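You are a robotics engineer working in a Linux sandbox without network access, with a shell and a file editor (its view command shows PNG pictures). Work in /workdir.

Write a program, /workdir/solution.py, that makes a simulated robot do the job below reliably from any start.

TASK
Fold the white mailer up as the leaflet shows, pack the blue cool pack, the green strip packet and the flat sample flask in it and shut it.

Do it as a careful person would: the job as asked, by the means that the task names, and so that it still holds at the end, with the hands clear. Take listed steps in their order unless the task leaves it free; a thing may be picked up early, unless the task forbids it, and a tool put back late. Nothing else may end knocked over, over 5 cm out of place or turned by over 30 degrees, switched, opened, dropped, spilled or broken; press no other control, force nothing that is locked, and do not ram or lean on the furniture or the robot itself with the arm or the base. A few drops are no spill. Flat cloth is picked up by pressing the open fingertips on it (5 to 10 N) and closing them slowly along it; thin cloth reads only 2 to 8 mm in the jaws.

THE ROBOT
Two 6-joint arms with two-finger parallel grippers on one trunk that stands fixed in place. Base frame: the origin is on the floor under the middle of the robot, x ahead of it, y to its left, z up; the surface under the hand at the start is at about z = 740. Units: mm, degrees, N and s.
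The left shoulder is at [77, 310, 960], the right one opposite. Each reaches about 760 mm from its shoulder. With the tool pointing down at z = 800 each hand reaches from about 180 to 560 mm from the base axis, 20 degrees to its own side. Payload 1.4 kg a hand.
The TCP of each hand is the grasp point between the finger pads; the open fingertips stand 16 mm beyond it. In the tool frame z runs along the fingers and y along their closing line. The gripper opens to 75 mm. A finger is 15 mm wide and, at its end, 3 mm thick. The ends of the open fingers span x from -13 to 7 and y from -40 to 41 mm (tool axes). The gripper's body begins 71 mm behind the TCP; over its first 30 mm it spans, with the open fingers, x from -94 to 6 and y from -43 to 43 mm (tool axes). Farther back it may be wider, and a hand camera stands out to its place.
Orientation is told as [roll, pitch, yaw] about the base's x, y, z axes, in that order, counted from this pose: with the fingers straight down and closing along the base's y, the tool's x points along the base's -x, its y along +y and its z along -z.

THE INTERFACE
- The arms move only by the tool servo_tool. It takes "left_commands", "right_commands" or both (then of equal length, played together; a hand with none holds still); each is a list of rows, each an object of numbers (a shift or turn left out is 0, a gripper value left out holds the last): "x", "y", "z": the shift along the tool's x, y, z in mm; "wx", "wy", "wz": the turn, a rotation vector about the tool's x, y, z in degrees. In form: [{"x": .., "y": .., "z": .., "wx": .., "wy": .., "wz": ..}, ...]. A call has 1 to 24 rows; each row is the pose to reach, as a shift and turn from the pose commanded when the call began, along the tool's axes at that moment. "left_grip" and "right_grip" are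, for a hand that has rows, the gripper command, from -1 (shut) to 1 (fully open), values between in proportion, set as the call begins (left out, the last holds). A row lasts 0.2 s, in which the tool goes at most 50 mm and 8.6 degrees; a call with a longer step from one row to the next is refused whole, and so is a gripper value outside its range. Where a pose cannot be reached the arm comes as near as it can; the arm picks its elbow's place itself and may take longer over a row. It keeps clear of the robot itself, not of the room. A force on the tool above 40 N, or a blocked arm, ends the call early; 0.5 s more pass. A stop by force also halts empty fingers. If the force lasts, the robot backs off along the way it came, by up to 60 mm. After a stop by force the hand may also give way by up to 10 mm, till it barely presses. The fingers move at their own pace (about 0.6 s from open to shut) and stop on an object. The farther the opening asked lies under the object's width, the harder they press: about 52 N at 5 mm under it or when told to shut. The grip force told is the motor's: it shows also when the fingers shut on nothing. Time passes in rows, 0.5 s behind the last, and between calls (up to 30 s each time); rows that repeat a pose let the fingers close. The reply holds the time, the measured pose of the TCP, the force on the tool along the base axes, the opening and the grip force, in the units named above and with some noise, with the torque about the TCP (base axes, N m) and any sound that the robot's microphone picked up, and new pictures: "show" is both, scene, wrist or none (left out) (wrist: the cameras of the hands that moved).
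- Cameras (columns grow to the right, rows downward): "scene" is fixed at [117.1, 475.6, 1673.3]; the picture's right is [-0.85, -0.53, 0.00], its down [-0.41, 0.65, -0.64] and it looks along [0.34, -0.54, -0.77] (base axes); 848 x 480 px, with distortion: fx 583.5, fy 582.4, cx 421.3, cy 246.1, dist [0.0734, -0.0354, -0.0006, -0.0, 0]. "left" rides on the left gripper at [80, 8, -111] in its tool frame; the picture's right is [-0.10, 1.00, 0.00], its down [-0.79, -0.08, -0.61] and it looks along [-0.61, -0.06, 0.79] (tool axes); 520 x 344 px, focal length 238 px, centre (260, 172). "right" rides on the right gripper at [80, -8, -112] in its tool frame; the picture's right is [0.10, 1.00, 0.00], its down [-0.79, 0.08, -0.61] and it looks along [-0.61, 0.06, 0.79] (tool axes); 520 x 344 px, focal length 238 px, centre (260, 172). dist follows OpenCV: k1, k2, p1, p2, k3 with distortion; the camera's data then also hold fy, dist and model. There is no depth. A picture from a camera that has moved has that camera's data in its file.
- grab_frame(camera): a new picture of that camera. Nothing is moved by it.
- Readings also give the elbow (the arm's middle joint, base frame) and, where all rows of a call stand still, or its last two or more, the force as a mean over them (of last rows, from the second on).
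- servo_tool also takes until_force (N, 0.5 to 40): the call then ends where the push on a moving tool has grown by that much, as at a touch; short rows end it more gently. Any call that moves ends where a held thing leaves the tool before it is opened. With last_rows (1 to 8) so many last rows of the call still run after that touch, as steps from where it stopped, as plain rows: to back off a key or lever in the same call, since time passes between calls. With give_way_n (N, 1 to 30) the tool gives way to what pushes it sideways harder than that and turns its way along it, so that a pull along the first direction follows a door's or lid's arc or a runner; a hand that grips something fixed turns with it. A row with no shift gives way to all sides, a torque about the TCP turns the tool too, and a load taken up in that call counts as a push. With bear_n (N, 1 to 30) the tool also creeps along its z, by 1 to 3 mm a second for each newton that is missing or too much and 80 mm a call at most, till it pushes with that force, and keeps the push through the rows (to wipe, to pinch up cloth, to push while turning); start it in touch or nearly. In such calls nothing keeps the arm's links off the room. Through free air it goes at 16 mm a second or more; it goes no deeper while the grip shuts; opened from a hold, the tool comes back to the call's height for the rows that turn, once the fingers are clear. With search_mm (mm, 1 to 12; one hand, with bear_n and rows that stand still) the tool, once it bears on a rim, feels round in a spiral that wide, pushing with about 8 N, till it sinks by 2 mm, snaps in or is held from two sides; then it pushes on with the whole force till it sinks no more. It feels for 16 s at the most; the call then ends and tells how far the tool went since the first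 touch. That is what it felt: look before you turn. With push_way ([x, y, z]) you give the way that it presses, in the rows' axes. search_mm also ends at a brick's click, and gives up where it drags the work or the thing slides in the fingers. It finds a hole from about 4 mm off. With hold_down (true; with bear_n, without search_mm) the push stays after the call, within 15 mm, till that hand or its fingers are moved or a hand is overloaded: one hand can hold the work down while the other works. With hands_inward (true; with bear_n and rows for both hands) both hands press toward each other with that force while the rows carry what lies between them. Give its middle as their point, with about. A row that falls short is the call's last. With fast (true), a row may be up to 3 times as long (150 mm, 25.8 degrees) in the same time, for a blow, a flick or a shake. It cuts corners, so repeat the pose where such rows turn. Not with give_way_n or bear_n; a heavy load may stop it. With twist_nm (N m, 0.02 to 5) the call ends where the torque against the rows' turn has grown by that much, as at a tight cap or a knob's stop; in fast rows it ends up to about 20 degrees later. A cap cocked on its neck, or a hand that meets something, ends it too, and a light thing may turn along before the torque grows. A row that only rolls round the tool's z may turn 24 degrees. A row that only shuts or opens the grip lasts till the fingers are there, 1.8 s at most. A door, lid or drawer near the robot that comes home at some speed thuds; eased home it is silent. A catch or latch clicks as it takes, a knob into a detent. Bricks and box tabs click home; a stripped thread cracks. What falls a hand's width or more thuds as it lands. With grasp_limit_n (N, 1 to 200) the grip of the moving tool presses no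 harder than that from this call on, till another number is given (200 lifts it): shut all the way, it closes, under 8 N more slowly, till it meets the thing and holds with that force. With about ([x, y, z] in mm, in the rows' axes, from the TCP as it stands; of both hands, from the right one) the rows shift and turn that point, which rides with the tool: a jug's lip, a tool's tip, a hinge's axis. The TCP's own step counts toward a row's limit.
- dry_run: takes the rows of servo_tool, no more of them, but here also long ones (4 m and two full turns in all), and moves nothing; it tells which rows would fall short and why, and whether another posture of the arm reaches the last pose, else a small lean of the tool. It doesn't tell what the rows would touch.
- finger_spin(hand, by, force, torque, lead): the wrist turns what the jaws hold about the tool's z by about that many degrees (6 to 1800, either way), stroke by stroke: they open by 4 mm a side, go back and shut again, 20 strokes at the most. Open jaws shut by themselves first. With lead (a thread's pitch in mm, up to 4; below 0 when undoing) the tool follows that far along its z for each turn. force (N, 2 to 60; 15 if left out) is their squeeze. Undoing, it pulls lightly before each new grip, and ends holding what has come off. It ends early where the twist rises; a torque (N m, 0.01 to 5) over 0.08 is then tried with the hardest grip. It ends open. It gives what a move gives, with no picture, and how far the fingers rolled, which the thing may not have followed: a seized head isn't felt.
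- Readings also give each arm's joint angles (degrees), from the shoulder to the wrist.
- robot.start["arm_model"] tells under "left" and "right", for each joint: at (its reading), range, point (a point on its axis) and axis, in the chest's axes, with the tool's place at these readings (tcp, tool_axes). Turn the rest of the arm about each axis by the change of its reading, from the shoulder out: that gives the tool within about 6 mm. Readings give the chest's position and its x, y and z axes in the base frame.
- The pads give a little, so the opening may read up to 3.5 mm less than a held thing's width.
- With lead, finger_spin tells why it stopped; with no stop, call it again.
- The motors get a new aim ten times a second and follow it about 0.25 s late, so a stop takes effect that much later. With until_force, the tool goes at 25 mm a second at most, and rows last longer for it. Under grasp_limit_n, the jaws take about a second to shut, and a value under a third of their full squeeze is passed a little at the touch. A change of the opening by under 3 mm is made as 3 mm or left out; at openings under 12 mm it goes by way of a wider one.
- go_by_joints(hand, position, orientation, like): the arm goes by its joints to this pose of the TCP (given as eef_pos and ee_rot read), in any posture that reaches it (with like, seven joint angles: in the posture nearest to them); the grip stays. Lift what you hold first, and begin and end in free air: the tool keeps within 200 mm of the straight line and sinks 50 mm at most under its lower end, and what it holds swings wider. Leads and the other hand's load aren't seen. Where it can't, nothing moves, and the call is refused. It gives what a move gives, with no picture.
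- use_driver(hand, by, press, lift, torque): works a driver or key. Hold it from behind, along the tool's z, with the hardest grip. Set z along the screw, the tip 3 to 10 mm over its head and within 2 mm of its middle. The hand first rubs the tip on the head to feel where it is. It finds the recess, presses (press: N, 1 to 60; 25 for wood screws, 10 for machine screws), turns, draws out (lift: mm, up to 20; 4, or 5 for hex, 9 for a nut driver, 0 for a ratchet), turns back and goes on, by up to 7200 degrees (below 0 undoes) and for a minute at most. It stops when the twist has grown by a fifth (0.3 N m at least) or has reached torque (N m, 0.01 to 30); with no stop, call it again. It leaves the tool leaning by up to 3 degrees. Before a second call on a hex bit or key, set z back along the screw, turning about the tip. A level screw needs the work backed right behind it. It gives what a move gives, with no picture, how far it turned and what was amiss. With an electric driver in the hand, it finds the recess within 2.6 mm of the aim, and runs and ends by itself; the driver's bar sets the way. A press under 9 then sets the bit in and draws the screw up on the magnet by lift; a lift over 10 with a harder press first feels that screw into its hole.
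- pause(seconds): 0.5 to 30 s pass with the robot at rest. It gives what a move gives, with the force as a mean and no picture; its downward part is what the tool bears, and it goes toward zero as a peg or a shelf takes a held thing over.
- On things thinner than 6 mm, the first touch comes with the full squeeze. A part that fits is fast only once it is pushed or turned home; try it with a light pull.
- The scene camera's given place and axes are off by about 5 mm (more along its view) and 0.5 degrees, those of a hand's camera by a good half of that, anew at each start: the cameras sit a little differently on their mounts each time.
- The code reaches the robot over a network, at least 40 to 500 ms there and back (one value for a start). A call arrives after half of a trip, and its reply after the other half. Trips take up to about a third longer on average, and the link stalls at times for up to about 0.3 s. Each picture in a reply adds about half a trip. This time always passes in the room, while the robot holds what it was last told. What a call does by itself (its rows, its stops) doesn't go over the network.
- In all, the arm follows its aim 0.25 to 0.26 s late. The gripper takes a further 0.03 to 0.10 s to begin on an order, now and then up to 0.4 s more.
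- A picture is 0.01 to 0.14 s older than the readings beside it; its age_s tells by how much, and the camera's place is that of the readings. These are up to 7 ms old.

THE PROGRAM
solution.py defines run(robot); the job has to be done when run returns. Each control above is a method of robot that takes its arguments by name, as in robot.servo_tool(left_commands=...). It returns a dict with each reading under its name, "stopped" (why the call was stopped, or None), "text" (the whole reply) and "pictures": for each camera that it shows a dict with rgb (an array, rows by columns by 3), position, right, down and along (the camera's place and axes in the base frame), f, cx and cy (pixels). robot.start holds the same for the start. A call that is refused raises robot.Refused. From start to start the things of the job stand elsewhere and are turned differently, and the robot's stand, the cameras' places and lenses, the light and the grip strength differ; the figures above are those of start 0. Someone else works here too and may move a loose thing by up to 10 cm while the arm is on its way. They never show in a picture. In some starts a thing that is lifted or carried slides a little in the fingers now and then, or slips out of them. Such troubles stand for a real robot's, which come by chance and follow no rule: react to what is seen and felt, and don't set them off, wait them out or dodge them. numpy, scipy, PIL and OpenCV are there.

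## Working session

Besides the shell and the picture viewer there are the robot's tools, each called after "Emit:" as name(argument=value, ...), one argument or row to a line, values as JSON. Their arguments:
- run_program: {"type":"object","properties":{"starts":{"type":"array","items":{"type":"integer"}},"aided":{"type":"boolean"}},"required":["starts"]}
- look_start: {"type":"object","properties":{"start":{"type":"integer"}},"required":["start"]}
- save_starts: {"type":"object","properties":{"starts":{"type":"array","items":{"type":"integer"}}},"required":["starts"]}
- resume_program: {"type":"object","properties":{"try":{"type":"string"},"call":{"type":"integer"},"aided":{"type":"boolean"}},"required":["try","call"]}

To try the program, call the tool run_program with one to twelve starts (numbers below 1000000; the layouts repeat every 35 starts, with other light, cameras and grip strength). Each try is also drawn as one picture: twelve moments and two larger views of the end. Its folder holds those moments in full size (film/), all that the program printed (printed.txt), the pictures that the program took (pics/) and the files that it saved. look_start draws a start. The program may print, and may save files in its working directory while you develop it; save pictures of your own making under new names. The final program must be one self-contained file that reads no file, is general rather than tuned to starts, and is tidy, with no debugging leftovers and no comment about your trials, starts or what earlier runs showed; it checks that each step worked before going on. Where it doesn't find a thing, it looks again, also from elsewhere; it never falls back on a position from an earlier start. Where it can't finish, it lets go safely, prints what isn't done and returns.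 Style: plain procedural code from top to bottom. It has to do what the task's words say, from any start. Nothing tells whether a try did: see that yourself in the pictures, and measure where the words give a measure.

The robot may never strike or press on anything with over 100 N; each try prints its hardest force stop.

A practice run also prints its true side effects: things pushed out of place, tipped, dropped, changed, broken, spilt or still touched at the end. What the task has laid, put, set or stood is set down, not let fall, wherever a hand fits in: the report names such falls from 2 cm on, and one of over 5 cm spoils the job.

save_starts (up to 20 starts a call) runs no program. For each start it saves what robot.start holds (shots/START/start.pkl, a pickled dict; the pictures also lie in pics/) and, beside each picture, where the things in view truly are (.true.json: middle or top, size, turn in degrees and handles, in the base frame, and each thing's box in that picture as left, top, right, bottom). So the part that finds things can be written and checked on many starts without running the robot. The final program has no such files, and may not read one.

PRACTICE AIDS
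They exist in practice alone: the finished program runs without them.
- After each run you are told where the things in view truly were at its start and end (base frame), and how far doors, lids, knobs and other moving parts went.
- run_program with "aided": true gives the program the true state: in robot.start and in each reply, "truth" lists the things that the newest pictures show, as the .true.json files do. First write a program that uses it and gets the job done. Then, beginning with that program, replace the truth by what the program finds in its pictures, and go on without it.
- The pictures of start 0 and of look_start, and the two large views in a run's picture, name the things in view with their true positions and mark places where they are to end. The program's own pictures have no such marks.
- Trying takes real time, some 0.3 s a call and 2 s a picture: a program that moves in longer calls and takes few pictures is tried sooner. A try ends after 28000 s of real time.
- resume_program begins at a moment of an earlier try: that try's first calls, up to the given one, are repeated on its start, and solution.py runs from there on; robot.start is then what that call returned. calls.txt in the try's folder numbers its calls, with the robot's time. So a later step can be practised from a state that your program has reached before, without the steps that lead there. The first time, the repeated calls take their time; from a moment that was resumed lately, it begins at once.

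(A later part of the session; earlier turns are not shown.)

```bash
cd /workdir; ls dev; wc -l dev/*.py
```

```text
__pycache__
blank.py
build.py
calib.py
cam.py
common.py
d1.py
d2.py
d3.py
dry.py
ex.py
fit.py
g1.py
g2.py
g3.py
g4.py
g5.py
g6.py
g7.py
g8.py
g9.py
geo.py
harness.py
lg.py
lib.py
main.py
mo.py
mont.py
srch.py
t1.py
tr.py
x1.py
x10.py
x11.py
x12.py
x13.py
x14.py
x2.py
x3.py
x4.py
x5.py
x6.py
x7.py
x8.py
x9.py
z.png
z2.png
     3 dev/blank.py
     5 dev/build.py
    43 dev/calib.py
    18 dev/cam.py
   113 dev/common.py
    14 dev/d1.py
    14 dev/d2.py
    12 dev/d3.py
    45 dev/dry.py
    61 dev/ex.py
    37 dev/fit.py
    17 dev/g1.py
    23 dev/g2.py
    12 dev/g3.py
    13 dev/g4.py
    11 dev/g5.py
    25 dev/g6.py
    19 dev/g7.py
    14 dev/g8.py
    24 dev/g9.py
    93 dev/geo.py
   119 dev/harness.py
    12 dev/lg.py
    78 dev/lib.py
   645 dev/main.py
     7 dev/mo.py
    15 dev/mont.py
    33 dev/srch.py
    11 dev/t1.py
     8 dev/tr.py
    66 dev/x1.py
   140 dev/x10.py
   105 dev/x11.py
   138 dev/x12.py
   122 dev/x13.py
   119 dev/x14.py
    39 dev/x2.py
    42 dev/x3.py
    97 dev/x4.py
    54 dev/x5.py
   111 dev/x6.py
   146 dev/x7.py
    29 dev/x8.py
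   135 dev/x9.py
  2887 total
```

```bash
cd /workdir/dev; cat main.py
```

```text
"""Fold the white mailer, pack the cool pack, the strip packet and the flask in it, and shut it."""
from collections import namedtuple
from types import SimpleNamespace

import cv2
import numpy as np
from scipy.spatial.transform import Rotation

TABLE = 740.0
LEFT, RIGHT = -1, 1
NAME = {LEFT: "left", RIGHT: "right"}
S = SimpleNamespace()


class Failed(Exception):
    pass


# ---------------------------------------------------------------- geometry

def vec(*v):
    return np.array(v, float)


def unit(v):
    v = np.array(v, float)
    return v / np.linalg.norm(v)


def sin(a):
    return np.sin(np.radians(a))


def cos(a):
    return np.cos(np.radians(a))


def atan(y, x):
    return np.degrees(np.arctan2(y, x))


def wrap(a):
    return (a + 180) % 360 - 180


def turn(v):
    """Rotation matrix of a rotation vector in degrees."""
    return cv2.Rodrigues(np.radians(np.array(v, float)))[0]


def turn_of(R):
    return np.degrees(Rotation.from_matrix(R).as_rotvec())


def rx(a):
    return turn((a, 0, 0))


def ry(a):
    return turn((0, a, 0))


def rz(a):
    return turn((0, 0, a))


def attitude(along, camera):
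    """Tool axes with the fingers pointing along one direction and the camera's side facing another."""
    z = unit(along)
    x = unit(vec(*camera) - z * (z @ vec(*camera)))
    return np.c_[x, np.cross(z, x), z]


def leaning(heading, lean, roll=0):
    """Fingers that point down and by `lean` toward `heading`; with no roll the camera trails."""
    return rz(heading) @ ry(-lean) @ rz(roll) @ DOWN


DOWN = np.diag([-1.0, 1.0, -1.0])

# ---------------------------------------------------------------- the arms

LOW = vec(-148, -88, 2, -88, 2, -118)
HIGH = vec(173, 118, 175, 88, 178, 118)
STIFFNESS = vec(60, 68, 60, 12, 11.3, 9)  # N m per radian
FRICTION = vec(.3, .5, .5, .4, .4, .3)  # degrees by which a joint trails its command
FLANGE = np.array([[0, 0, 1.0], [0, 1, 0], [-1, 0, 0]])
TIP = vec(0, 0, 16)
HAND_CORNERS = np.array([(x, y * s, z) for s in (1, -1) for x, y, z in (
    (104, 22, -104), (104, 22, -138), (70, 22, -104), (8, 43, -60), (8, 43, -101), (-94, 43, -50), (-94, 43, -101),
    (-44, 32, -190), (-12, 0, -190))], float)


def shoulder(hand):
    return vec(60, -300 * hand, 960)


def chain(hand, q):
    """The tool's place and axes, and a point and the axis of each joint."""
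    R = rz(hand * q[0])
    p0 = shoulder(hand)
    p1 = p0 + R @ vec(20, 0, 0)
    axes = [vec(0, 0, hand)] + [R[:, 1]] * 3
    R = R @ ry(q[1])
    p2 = p1 + R @ vec(0, 0, 264)
    R = R @ ry(q[2] - 90)
    p3 = p2 + R @ vec(245, 0, 60)
    R = R @ ry(q[3])
    p4 = p3 + R @ vec(74, 0, 0)
    axes.append(-hand * R[:, 2])
    R = R @ rz(-hand * (q[4] - 90))
    axes.append(hand * R[:, 0])
    R = R @ rx(hand * q[5])
    return p4 + R @ vec(166.3, 0, -44), R @ FLANGE, np.array([p0, p1, p2, p3, p4, p4]), np.array(axes)


def joints(hand, p, R):
    """Joint angles for a tool pose, and how many degrees they keep from their limits."""
    w = p - R @ vec(44, 0, 166.3) - shoulder(hand)
    azimuth = atan(w[1], w[0])
    M = rz(-azimuth) @ R @ FLANGE.T
    swing = np.degrees(np.arcsin(np.clip(M[1, 0], -1, 1)))
    pitch = wrap(atan(-M[2, 0], M[0, 0]) - 90) + 90
    N = (ry(pitch) @ rz(swing)).T @ M
    u, v = np.hypot(w[0], w[1]) - 20 - 74 * cos(pitch), w[2] + 74 * sin(pitch)
    span, upper, fore = np.hypot(u, v), 264, np.hypot(245, 60)
    bend = np.degrees(np.arccos(np.clip((span ** 2 - upper ** 2 - fore ** 2) / (2 * upper * fore), -1, 1)))
    lift = atan(u, v) - atan(fore * sin(bend), upper + fore * cos(bend))
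    elbow = bend + atan(60, 245)
    q = vec(hand * azimuth, lift, elbow, pitch - lift - elbow + 90, 90 - hand * swing, hand * atan(N[2, 1], N[1, 1]))
    return q, min((q - LOW).min(), (HIGH - q).min(), (upper + fore - span) / 2)


def read_pose(hand):
    R = Rotation.from_euler("xyz", S.reply[NAME[hand] + "_ee_rot"], degrees=True).as_matrix() @ DOWN
    return vec(*S.reply[NAME[hand] + "_eef_pos"]), R


def read_joints(hand):
    return joints(hand, *read_pose(hand))[0]


def joint_error(hand):
    """True minus read joint angles: the joints' offsets and the first joint's play."""
    return S.offset[hand] + vec(S.play[hand] * S.slack[hand], 0, 0, 0, 0, 0)


def true_pose(hand):
    return chain(hand, read_joints(hand) + joint_error(hand))[:2]


def width(hand):
    return S.reply[NAME[hand] + "_width"]


# A waypoint: where a point of the tool is to be, the tool's axes, the force that it is to exert,
# that point in tool axes, and the longest step of a row on the way there.
Way = namedtuple("Way", "at R force point step")


def way(at, R, force=(0, 0, 0), point=TIP, step=45):
    return Way(vec(*at), R, vec(*force), vec(*point), step)


def box_way(at, R, force=(0, 0, 0), point=TIP, step=45):
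    """The same, given in the mailer's frame."""
    M = rz(S.box[2])
    return way(from_box(at), M @ R, M @ vec(*force), point, step)


def from_box(at):
    return vec(S.box[0], S.box[1], TABLE) + rz(S.box[2]) @ vec(*at)


def to_box(at):
    return rz(-S.box[2]) @ (at - vec(S.box[0], S.box[1], TABLE))


def point_now(hand, point=TIP):
    p, R = true_pose(hand)
    return p + R @ vec(*point)


def way_joints(hand, w):
    """Joint angles for a waypoint, and how well they keep from their limits and the hand from the trunk."""
    p = w.at - w.R @ w.point
    q, margin = joints(hand, p, w.R)
    corners = HAND_CORNERS @ w.R.T + p
    from_trunk = np.maximum(corners[:, 0] - 160, np.abs(corners[:, 2] - 821) - 41).min()
    return q, min(margin, from_trunk / 3)


def between(a, b, n):
    start = a.at + a.R @ (b.point - a.point)
    spin = turn_of(a.R.T @ b.R)
    return [Way(start + (b.at - start) * t, a.R @ turn(spin * t), a.force + (b.force - a.force) * t, b.point, b.step)
            for t in np.arange(1, n + 1) / n]


def rows_between(a, b):
    far = np.linalg.norm(b.at - a.at - a.R @ (b.point - a.point)) + 3 * np.linalg.norm(b.force - a.force)
    spin = np.linalg.norm(turn_of(a.R.T @ b.R))
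    return between(a, b, max(1, int(np.ceil(max(far / b.step, spin / (15 if b.step >= 30 else 8)) - .01))))


def command_for(hand, w):
    """The pose to command so that the soft, rubbing, miscalibrated arm gets to a waypoint with its force."""
    q = way_joints(hand, w)[0]
    points, axes = chain(hand, q)[2:]
    give = np.degrees(np.cross(axes, (w.at - points) / 1000) @ w.force / STIFFNESS)
    S.drift[hand] = np.clip(S.drift[hand] + (q - S.last_joints[hand]) / .4, -1, 1)
    S.last_joints[hand] = q
    S.slack[hand] = np.clip(-S.drift[hand][0] - give[0] / .15, -1, 1)
    q = q + give + FRICTION * S.drift[hand] - joint_error(hand)
    if w.force.any():
        q[2] = max(q[2], 20)
    return chain(hand, np.clip(q, np.maximum(LOW + 1, (-200, -200, 18, -200, -200, -200)), HIGH - 1))[:2]


def move(ways, grips=None, dwell=0, **options):
    """Takes each hand through its waypoints, all hands together; grips are openings in mm."""
    paths = {}
    for hand, hand_ways in ways.items():
        paths[hand] = []
        for w in hand_ways:
            for row in rows_between(S.aim[hand], w):
                paths[hand].append(command_for(hand, row))
            S.aim[hand] = w
    for hand in grips or {}:
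        paths.setdefault(hand, [])
    count = max(1, max(len(path) for path in paths.values()) + dwell)
    for hand, path in paths.items():
        path += [path[-1] if path else S.command[hand]] * (count - len(path))
    for first in range(0, count, 24):
        call, fast = dict(options), False
        for hand, path in paths.items():
            p0, R0 = S.command[hand]
            rows = []
            for p, R in path[first:first + 24]:
                fast |= np.linalg.norm(p - S.command[hand][0]) > 48
                fast |= np.linalg.norm(turn_of(S.command[hand][1].T @ R)) > 8.4
                rows.append(dict(zip(("x", "y", "z", "wx", "wy", "wz"), map(float, (*R0.T @ (p - p0), *turn_of(R0.T @ R))))))
                S.command[hand] = p, R
            call[NAME[hand] + "_commands"] = rows
            if hand in (grips or {}):
                call[NAME[hand] + "_grip"] = float(np.clip(grips[hand] / 37.5 - 1, -1, 1))
        if fast:
            call["fast"] = True
        S.reply = S.robot.servo_tool(**call)
        S.heard += S.reply["text"]
        if S.reply["stopped"] or "out of reach" in S.reply["text"]:
            for hand in paths:
                take_pose_as_aim(hand)
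            return False
    return True


def take_pose_as_aim(hand):
    S.command[hand] = read_pose(hand)
    S.last_joints[hand] = read_joints(hand) + joint_error(hand)
    S.aim[hand] = way(point_now(hand), true_pose(hand)[1])


def begin(robot):
    S.robot, S.reply, S.heard = robot, robot.start, ""
    S.offset = {hand: np.zeros(6) for hand in NAME}
    S.drift = {hand: np.zeros(6) for hand in NAME}
    S.play = {hand: .3 for hand in NAME}
    S.slack = {hand: 0.0 for hand in NAME}
    S.command, S.aim, S.last_joints = {}, {}, {}
    S.folds = {name: 0.0 for name in PANELS if name != "base"}
    S.tone = {hand: unit((15, 11, 7)) for hand in NAME}
    S.mount = {hand: told_mount(hand, robot.start["pictures"][NAME[hand]]) for hand in NAME}
    S.box = vec(420, 0, 0)
    S.doubt = np.diag(vec(300, 300, 180, *[1, 1, 1.5, 2.5, 2.5, 2.5, .3] * 2) ** 2)
    for hand in NAME:
        take_pose_as_aim(hand)


# ---------------------------------------------------------------- the mailer
# Its frame: the origin under the middle of the base, x to its right, y toward the lid.

CARD = 2.6
Panel = namedtuple("Panel", "parent hinge axis outline")


def mirrored(half):
    return np.array(half + [(-x, y) for x, y in half[::-1] if x], float)


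PANELS = {
    "base": Panel(None, (0, 0), (1, 0), mirrored([(98.2, 54), (98.2, -54)])),
    "front": Panel("base", (0, -54), (-1, 0), mirrored([(96, -54), (96, -117), (10, -117), (7, -110), (0, -107)])),
    "back": Panel("base", (0, 54), (1, 0), mirrored([(96, 117), (96, 54)])),
    "lid": Panel("back", (0, 117), (1, 0), mirrored([(88.4, 221.5), (88.4, 117)])),
    "flap": Panel("lid", (0, 221.5), (1, 0),
                  mirrored([(62, 277.5), (70, 276), (77, 271.5), (81.5, 265), (83, 257), (83, 221.5)])),
}
for side in NAME:
    ear = np.array([(95, 114.5), (120, 113), (144, 99), (144, 60), (141, 57), (95, 57)])
    for name, parent, x, outline in (
            ("front ear", "front", 95, ear[::-1] * (1, -1)),
            ("back ear", "back", 95, ear),
            ("outer", "base", 98.2, [(98.2, 55.3), (162, 55.3), (162, -55.3), (98.2, -55.3)]),
            ("top", ("outer", side), 161.2, [(161.2, 52), (168.2, 52), (168.2, -52), (161.2, -52)]),
            ("inner", ("top", side), 168.2, [(168.2, 51.8), (227.5, 49), (227.5, -49), (168.2, -51.8)]),
            ("wing", "lid", 87, [(87, 215.8), (140.5, 196), (140.5, 164), (132, 151), (122, 139), (110, 128.5),
                                 (98, 121.5), (87, 119)])):
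        PANELS[name, side] = Panel(parent, (side * x, 0), (0, -side), (np.array(outline) * (side, 1))[::side])


def panel_frames(folds):
    """For each panel, the turn and shift that take a point of the flat blank to its folded place."""
    frames = {"base": (np.eye(3), np.zeros(3))}
    for name, panel in PANELS.items():
        if panel.parent:
            R, p = frames[panel.parent]
            hinge, fold = vec(*panel.hinge, CARD / 2), turn(vec(*panel.axis, 0) * folds.get(name, 0))
            frames[name] = R @ fold, p + R @ (hinge - fold @ hinge)
    return frames


def on_panel(name, x, y, folds, above=0):
    R, p = panel_frames(folds)[name]
    return R @ vec(x, y, CARD / 2 + above) + p


def lineage(name):
    return [name] + lineage(PANELS[name].parent) if name else []


def rim_samples(outline, step=6):
    """Points along an outline and its direction there."""
    samples = []
    for a, b in zip(outline, np.roll(outline, -1, 0)):
        n = int(np.linalg.norm(b - a) / step + .3)
        samples += [(*(a + (b - a) * (k + .5) / n), *unit(b - a)) for k in range(n)]
    return np.array(samples)


RIMS = {name: rim_samples(panel.outline) for name, panel in PANELS.items()}

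# ---------------------------------------------------------------- pictures

# `contrast` is each pixel's distance from the table's colour, `table` marks the pixels that have that colour.
Shot = namedtuple("Shot", "hand joints slack opening f centre rgb contrast table")
FINGER_EDGE = np.array([(6, .1, 16), (6, 1.8, 16), (6.8, 5.6, -11.6), (6.8, 22.8, -51.5)])


def shot_of(hand, picture):
    rgb = cv2.GaussianBlur(picture["rgb"].astype(np.float32), (0, 0), .7)
    r, g, b = rgb.transpose(2, 0, 1)
    brown = (r > 1.45 * b) & (r > 1.12 * g) & (r < 1.75 * g) & (g > 1.1 * b) & (r > 45)
    if brown.sum() > 3000:
        S.tone[hand] = unit(np.median(rgb[brown], 0))
    contrast = np.linalg.norm(np.cross(rgb, S.tone[hand]), axis=2).astype(np.float32)
    table = (contrast < .13 * np.linalg.norm(rgb, axis=2)) & (r > 35)
    return Shot(hand, read_joints(hand), S.slack[hand], width(hand), picture["f"], vec(picture["cx"], picture["cy"]),
                rgb, contrast, table)


def snap(hand):
    return shot_of(hand, S.robot.grab_frame(camera=NAME[hand])["pictures"][NAME[hand]])


def told_mount(hand, picture):
    p, R = read_pose(hand)
    u, _, v = np.linalg.svd(np.c_[picture["right"], picture["down"], picture["along"]])
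    return R.T @ (picture["position"] - p), R.T @ u @ v


def shot_chain(shot):
    play = vec(S.play[shot.hand] * shot.slack, 0, 0, 0, 0, 0)
    return chain(shot.hand, shot.joints + S.offset[shot.hand] + play)


def camera_of(shot):
    p, R = shot_chain(shot)[:2]
    place, axes = S.mount[shot.hand]
    return p + R @ place, R @ axes


def project(shot, camera, points):
    seen = (points - camera[0]) @ camera[1]
    return shot.centre + shot.f * seen[..., :2] / np.maximum(seen[..., 2:], 5)


def sample(image, uv):
    return cv2.remap(image, uv[..., 0].astype(np.float32), uv[..., 1].astype(np.float32), cv2.INTER_LINEAR)


def robust_step(J, misses, scale, information, so_far):
    """A Gauss-Newton step that discounts outliers, and the information that the measurements add."""
    step = np.zeros(J.shape[1])
    for _ in range(6):
        weights = 1 / (1 + ((misses - J @ step) / scale) ** 2) ** 2
        gained = J.T @ (J * weights[:, None])
        step = np.linalg.solve(gained + information, J.T @ (weights * misses) - information @ so_far)
    return step, gained


def find_mount(shot):
    """Corrects the camera's place on the hand from the outline of the open fingers against the white card."""
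    grey = shot.rgb.mean(2)
    place, axes = S.mount[shot.hand]
    edge = FINGER_EDGE + (0, shot.opening / 2, 0)
    stretches = [(a * (1, s, 1), b * (1, s, 1), s, n)
                 for s in (1, -1) for a, b, n in zip(edge, edge[1:], (6, 12, 16))]
    points = np.array([a + (b - a) * (k + 2) / (n + 3) for a, b, s, n in stretches for k in range(n)])
    along = np.array([unit(b - a) * s for a, b, s, n in stretches for k in range(n)])
    tips = np.array([(6, s * (shot.opening / 2 + .9), 16) for s in (1, -1)])
    found = []
    for u, v in project(shot, (place, axes), tips).astype(int):
        patch = grey[v - 14:v + 22, u - 14:u + 15]
        labels = cv2.connectedComponents((patch < np.percentile(patch, (10, 90)).mean()).astype(np.uint8))[1]
        if np.percentile(patch[0], 20) < 2 * np.percentile(patch, 5) or not labels[-1].any():
            return None
        rows, columns = np.nonzero(labels == np.bincount(labels[-1][labels[-1] > 0]).argmax())
        found.append((u - 14 + columns[rows <= rows.min() + 1].mean(), v - 14.5 + rows.min()))

    def slopes(at, shift):
        return np.stack([project(shot, (place + shift + e * .01, axes), at) - project(shot, (place + shift, axes), at)
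                         for e in np.eye(3)], -1) / .01

    shift = np.zeros(3)
    for _ in range(3):
        misses = (found - project(shot, (place + shift, axes), tips)).ravel()
        shift += robust_step(slopes(tips, shift).reshape(4, 3), misses, 100, np.eye(3) * .02, shift)[0]
    coarse = shift.copy()
    for reach in (5, 3, 2):
        uv = project(shot, (place + shift, axes), points)
        normal = normals(project(shot, (place + shift, axes), points + along * .1) - uv)
        offsets = np.arange(-reach - .5, reach + .51, .25)
        values = sample(grey, uv[:, None] + normal[:, None] * offsets[:, None])
        rise = np.maximum(values[:, 4:] - values[:, :-4], 0)
        peak = np.maximum(rise - .6 * rise.max(1, keepdims=True), 0) + 1e-9
        clear = rise.max(1) > 8
        J = np.einsum("nij,ni->nj", slopes(points, shift), normal)
        shift += robust_step(J[clear], (peak @ offsets[2:-2] / peak.sum(1))[clear], 1, np.eye(3) * .05, shift - coarse)[0]
    return shift + (1, 0, -2.5) if np.linalg.norm(shift) < 12 else None


def normals(directions):
    return np.c_[directions[:, 1], -directions[:, 0]] / (np.linalg.norm(directions, axis=1)[:, None] + 1e-9)


def find_edges(shot, uv, normal, reach):
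    """How far along each outward normal a thing gives way to the table, and whether it does."""
    offsets = np.arange(-reach - 3, reach + 3.01, .5)
    lines = uv[:, None] + normal[:, None] * offsets[:, None]
    contrast, table = sample(shot.contrast, lines), sample(shot.table.astype(np.float32), lines)
    drop = (contrast[:, 5:-7] - contrast[:, 7:-5]) * (contrast[:, 1:-11] > 30) * (table[:, 12:] > .5)
    n, k = np.arange(len(uv)), np.argmax(drop * np.exp(-.5 * (offsets[6:-6] / reach) ** 2), 1)
    k = np.clip(k, 1, drop.shape[1] - 2)
    before, at, after = drop[n, k - 1], drop[n, k], drop[n, k + 1]
    fine = np.clip((before - after) / (2 * (before - 2 * at + after) - 1e-6), -1, 1)
    return offsets[6:-6][k] + fine / 2, at > 7


def placed_panels(box, folds, eye):
    """Each panel's axes, and the place of its origin on the face that is turned to the eye."""
    M, placed = rz(box[2]), {}
    for name, (R, p) in panel_frames(folds).items():
        R, p = M @ R, M @ p + (box[0], box[1], TABLE)
        placed[name] = R, p + R[:, 2] * CARD * (R[:, 2] @ (eye - p) > 0)
    return placed


def silhouette(polygons, shape):
    mask = np.zeros(shape, np.uint8)
    for polygon in polygons:
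        cv2.fillPoly(mask, [np.round(np.clip(polygon, -4000, 4000) * 8).astype(np.int32)], 1, shift=3)
    return mask


def outlines(placed):
    return [PANELS[name].outline @ R[:, :2].T + p for name, (R, p) in placed.items()]


def mailer_rim(shot, camera, folds):
    """The points of the mailer's silhouette in a picture: place, pixel, outward normal and panel."""
    placed = placed_panels(S.box, folds, camera[0])
    names = [name for name in placed for _ in RIMS[name]]
    points = np.concatenate([RIMS[name][:, :2] @ R[:, :2].T + p for name, (R, p) in placed.items()])
    along = np.concatenate([RIMS[name][:, 2:] @ R[:, :2].T for name, (R, p) in placed.items()])
    uv = project(shot, camera, points)
    normal = normals(project(shot, camera, points + along) - uv)
    covered = silhouette([project(shot, camera, o) for o in outlines(placed)], shot.table.shape).astype(np.float32)
    ahead, behind = (sample(covered, uv[:, None] + normal[:, None] * vec(2, 3.5, 5)[:, None] * s) for s in (1, -1))
    normal[ahead[:, 0] > behind[:, 0]] *= -1
    keep = (np.minimum(ahead.max(1), behind.max(1)) < .3) & (np.abs(ahead[:, 0] - behind[:, 0]) > .6)
    keep &= (np.abs(uv - shot.centre) < shot.centre - 3).all(1) & ((points - camera[0]) @ camera[1][:, 2] > 40)
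    return points[keep], uv[keep], normal[keep], [name for name, kept in zip(names, keep) if kept]


def state_of(hand):
    """Where a hand's six joint offsets and its play lie in the estimated state, after the mailer's x, y and yaw."""
    return np.arange(7) + (3 if hand == LEFT else 10)


def fit_mailer(shot, loose=None, reaches=(10, 7, 5, 3, 2), guess=None):
    """Fits the mailer's outline to a picture: a Kalman update of its pose, of the arm's errors and of
    the loose folds (name: doubt in degrees). A guess is the pose at which the mailer seems to lie.
    Returns how many points of the outline were found."""
    hand, loose = shot.hand, loose or {}
    information = np.diag(1 / vec(*np.ones(17), 1.2, 1.2, 1.2, .4, .4, .4, *loose.values()) ** 2)
    information[:17, :17] = np.linalg.inv(S.doubt)
    so_far, found, targets = np.zeros(len(information)), 0, None
    if guess is not None:
        flat = np.c_[np.concatenate([rim[::4, :2] for rim in RIMS.values()]), np.zeros(sum(len(rim[::4]) for rim in RIMS.values()))]
        targets = project(shot, camera_of(shot), flat @ rz(guess[2]).T + (guess[0], guess[1], TABLE))
        near = (np.abs(targets - shot.centre) < shot.centre).all(1)
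        flat, targets = flat[near], targets[near]
    for reach in (0, 0, 0) * (guess is not None) + tuple(reaches):
        p, R, pivots, axes = shot_chain(shot)
        tip, (eye, lens) = p + R @ TIP, camera_of(shot)
        camera = tip + turn(so_far[20:23]) @ (eye - tip) + so_far[17:20], turn(so_far[20:23]) @ lens
        if reach:
            points, uv, normal, names = mailer_rim(shot, camera, S.folds)
            if len(points) < 10:
                return 0
            misses, clear = find_edges(shot, uv, normal, reach)
        else:
            points = np.tile(flat @ rz(S.box[2]).T + from_box((0, 0, 0)), (2, 1))
            normal, names = np.repeat(np.eye(2), len(flat), 0), ["base"] * len(points)
            misses = ((np.tile(targets, (2, 1)) - project(shot, camera, points)) * normal).sum(1)
            clear = np.ones(len(points), bool)
        here = project(shot, camera, points)
        slope = np.stack([((project(shot, camera, points + e * .1) - here) * normal).sum(1) / .1 for e in np.eye(3)], 1)

        def swing(axis, pivot):
            return np.radians(np.cross(points - pivot, slope) @ axis)

        J = np.zeros((len(points), len(so_far)))
        J[:, :3] = np.c_[slope[:, :2], swing(vec(0, 0, 1), from_box((0, 0, 0)))]
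        J[:, state_of(hand)] = -np.c_[np.transpose([swing(*joint) for joint in zip(axes, pivots)]),
                                      swing(axes[0], pivots[0]) * shot.slack]
        J[:, 17:23] = -np.c_[slope, np.transpose([swing(e, tip) for e in np.eye(3)])]
        placed = placed_panels(S.box, S.folds, eye)
        for k, name in enumerate(loose):
            R, p = placed[name]
            rides = [name in lineage(n) for n in names]
            J[:, 23 + k] = swing(R[:, :2] @ PANELS[name].axis, p + R[:, :2] @ PANELS[name].hinge) * rides
        step, gained = robust_step(J[clear], misses[clear], max(reach / 3, .8) if reach else 1000, information, so_far)
        found = int((clear & (np.abs(misses - J @ step) < 1.2)).sum())
        so_far += step
        S.box = S.box + step[:3]
        for h in NAME:
            S.offset[h], S.play[h] = S.offset[h] + step[state_of(h)[:6]], S.play[h] + step[state_of(h)[6]]
        for k, name in enumerate(loose):
            S.folds[name] += step[23 + k]
    S.doubt = np.linalg.inv(information + gained)[:17, :17]
    S.wobble = so_far[17:23]
    return found


def doubt_mailer(shift, yaw):
    """Notes that the mailer may have moved."""
    S.doubt[:3, :3] += np.diag(vec(shift, shift, yaw) ** 2)


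def from_above(shot, image, middle, half, cell, height=0.0):
    """A picture redrawn as a square map of the table: rows along x, columns along y."""
    steps = np.arange(-half, half + 1) * cell
    grid = np.stack(np.broadcast_arrays(middle[0] + steps[:, None], middle[1] + steps, TABLE + height), -1)
    return sample(image.astype(np.float32), project(shot, camera_of(shot), grid))


def search_mailer(shot, middle, reach, yaws, cell=4.0):
    """The pose near `middle` at which the mailer's silhouette best matches the gap in the table's colour."""
    eye, half, spare = camera_of(shot)[0], int(320 / cell), int(reach / cell)
    table = from_above(shot, shot.table, middle, half + spare, cell)
    best = -1, None
    for yaw in yaws:
        shadows = [(eye + (o - eye) * (eye[2] - TABLE) / np.maximum(eye[2] - o[:, 2:], 20))[:, :2]
                   for o in outlines(placed_panels((middle[0], middle[1], yaw), S.folds, eye))]
        shape = silhouette([(o - middle[:2])[:, ::-1] / cell + half for o in shadows], (2 * half + 1,) * 2)
        blurred = cv2.GaussianBlur(shape.astype(np.float32), (0, 0), 12 / cell)
        pattern = np.where(shape, -.1 - 2 * (1 - blurred), 2 * blurred).astype(np.float32)
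        _, score, _, (column, row) = cv2.minMaxLoc(cv2.matchTemplate(table, pattern, cv2.TM_CCORR))
        if score > best[0]:
            best = score, vec(middle[0] + (row - spare) * cell, middle[1] + (column - spare) * cell, yaw)
    return best[0] * cell ** 2 / 10, best[1]


# ---------------------------------------------------------------- looking about

def home(hand):
    return way((290, -290 * hand, TABLE + 190), DOWN)


def reachable(hand, ways, margin=3):
    return all(way_joints(hand, w)[1] > margin for w in ways)


def view_way(hand, target, R, distance, slant=18):
    """Puts the hand's camera at a distance from a target, which it sees at a slant from the fingers' direction."""
    return way(target - R @ vec(-sin(slant), 0, cos(slant)) * distance, R, point=S.mount[hand][0])


def heading_from_shoulder(hand, at):
    return atan(at[1] - shoulder(hand)[1], at[0] - shoulder(hand)[0])


def look(hand, loose=None, search=0):
    """Refits the mailer to a new picture, after a search that many mm round its expected place if asked."""
    shot = snap(hand)
    guess = search_mailer(shot, S.box, search, S.box[2] + np.arange(-1, 1.01, 3 / search ** .6) * search / 4)[1] if search else None
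    return fit_mailer(shot, loose, guess=guess)


def find_blank():
    shots = [shot_of(hand, S.robot.start["pictures"][NAME[hand]]) for hand in NAME]
    score, pose, shot = max(((*search_mailer(shot, vec(420, 0), 240, np.arange(-180, 180, 6)), shot) for shot in shots),
                            key=lambda found: found[0])
    S.box = pose
    return fit_mailer(shot) > 70


def calibrate(hand):
    """Views the flat blank from several postures, which tells the arm's errors and the camera's place."""
    middle = from_box((0, 10, 0))
    heading = heading_from_shoulder(hand, middle)
    shifts = []
    for lean, roll, distance, slant in ((5, 0, 300, 18), (15, -70, 280, 18), (35, 0, 260, 18), (15, 70, 280, 18),
                                        (5, 0, 205, 38), (10, 30 * hand, 205, 38)):
        views = [view_way(hand, middle, leaning(heading, lean + more, roll), distance, slant) for more in range(0, 40, 5)]
        views = [w for w in views if reachable(hand, [w]) and (w.at + w.R @ (TIP - w.point))[2] > TABLE + 35]
        if not views:
            continue
        move({hand: [views[0]._replace(step=70)]}, {hand: 75}, dwell=1)
        shot = snap(hand)
        shifts += [shift for shift in [find_mount(shot)] if shift is not None]
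        yield shot
    if shifts:
        S.mount[hand] = S.mount[hand][0] + np.median(shifts, 0), S.mount[hand][1]


def survey():
    if not find_blank():
        raise Failed("the mailer was not found")
    for hand in NAME:
        move({-hand: [home(-hand)]})
        for shot in list(calibrate(hand)):
            fit_mailer(shot, guess=search_mailer(shot, S.box, 40, S.box[2] + np.arange(-9, 10, 3))[1])
```

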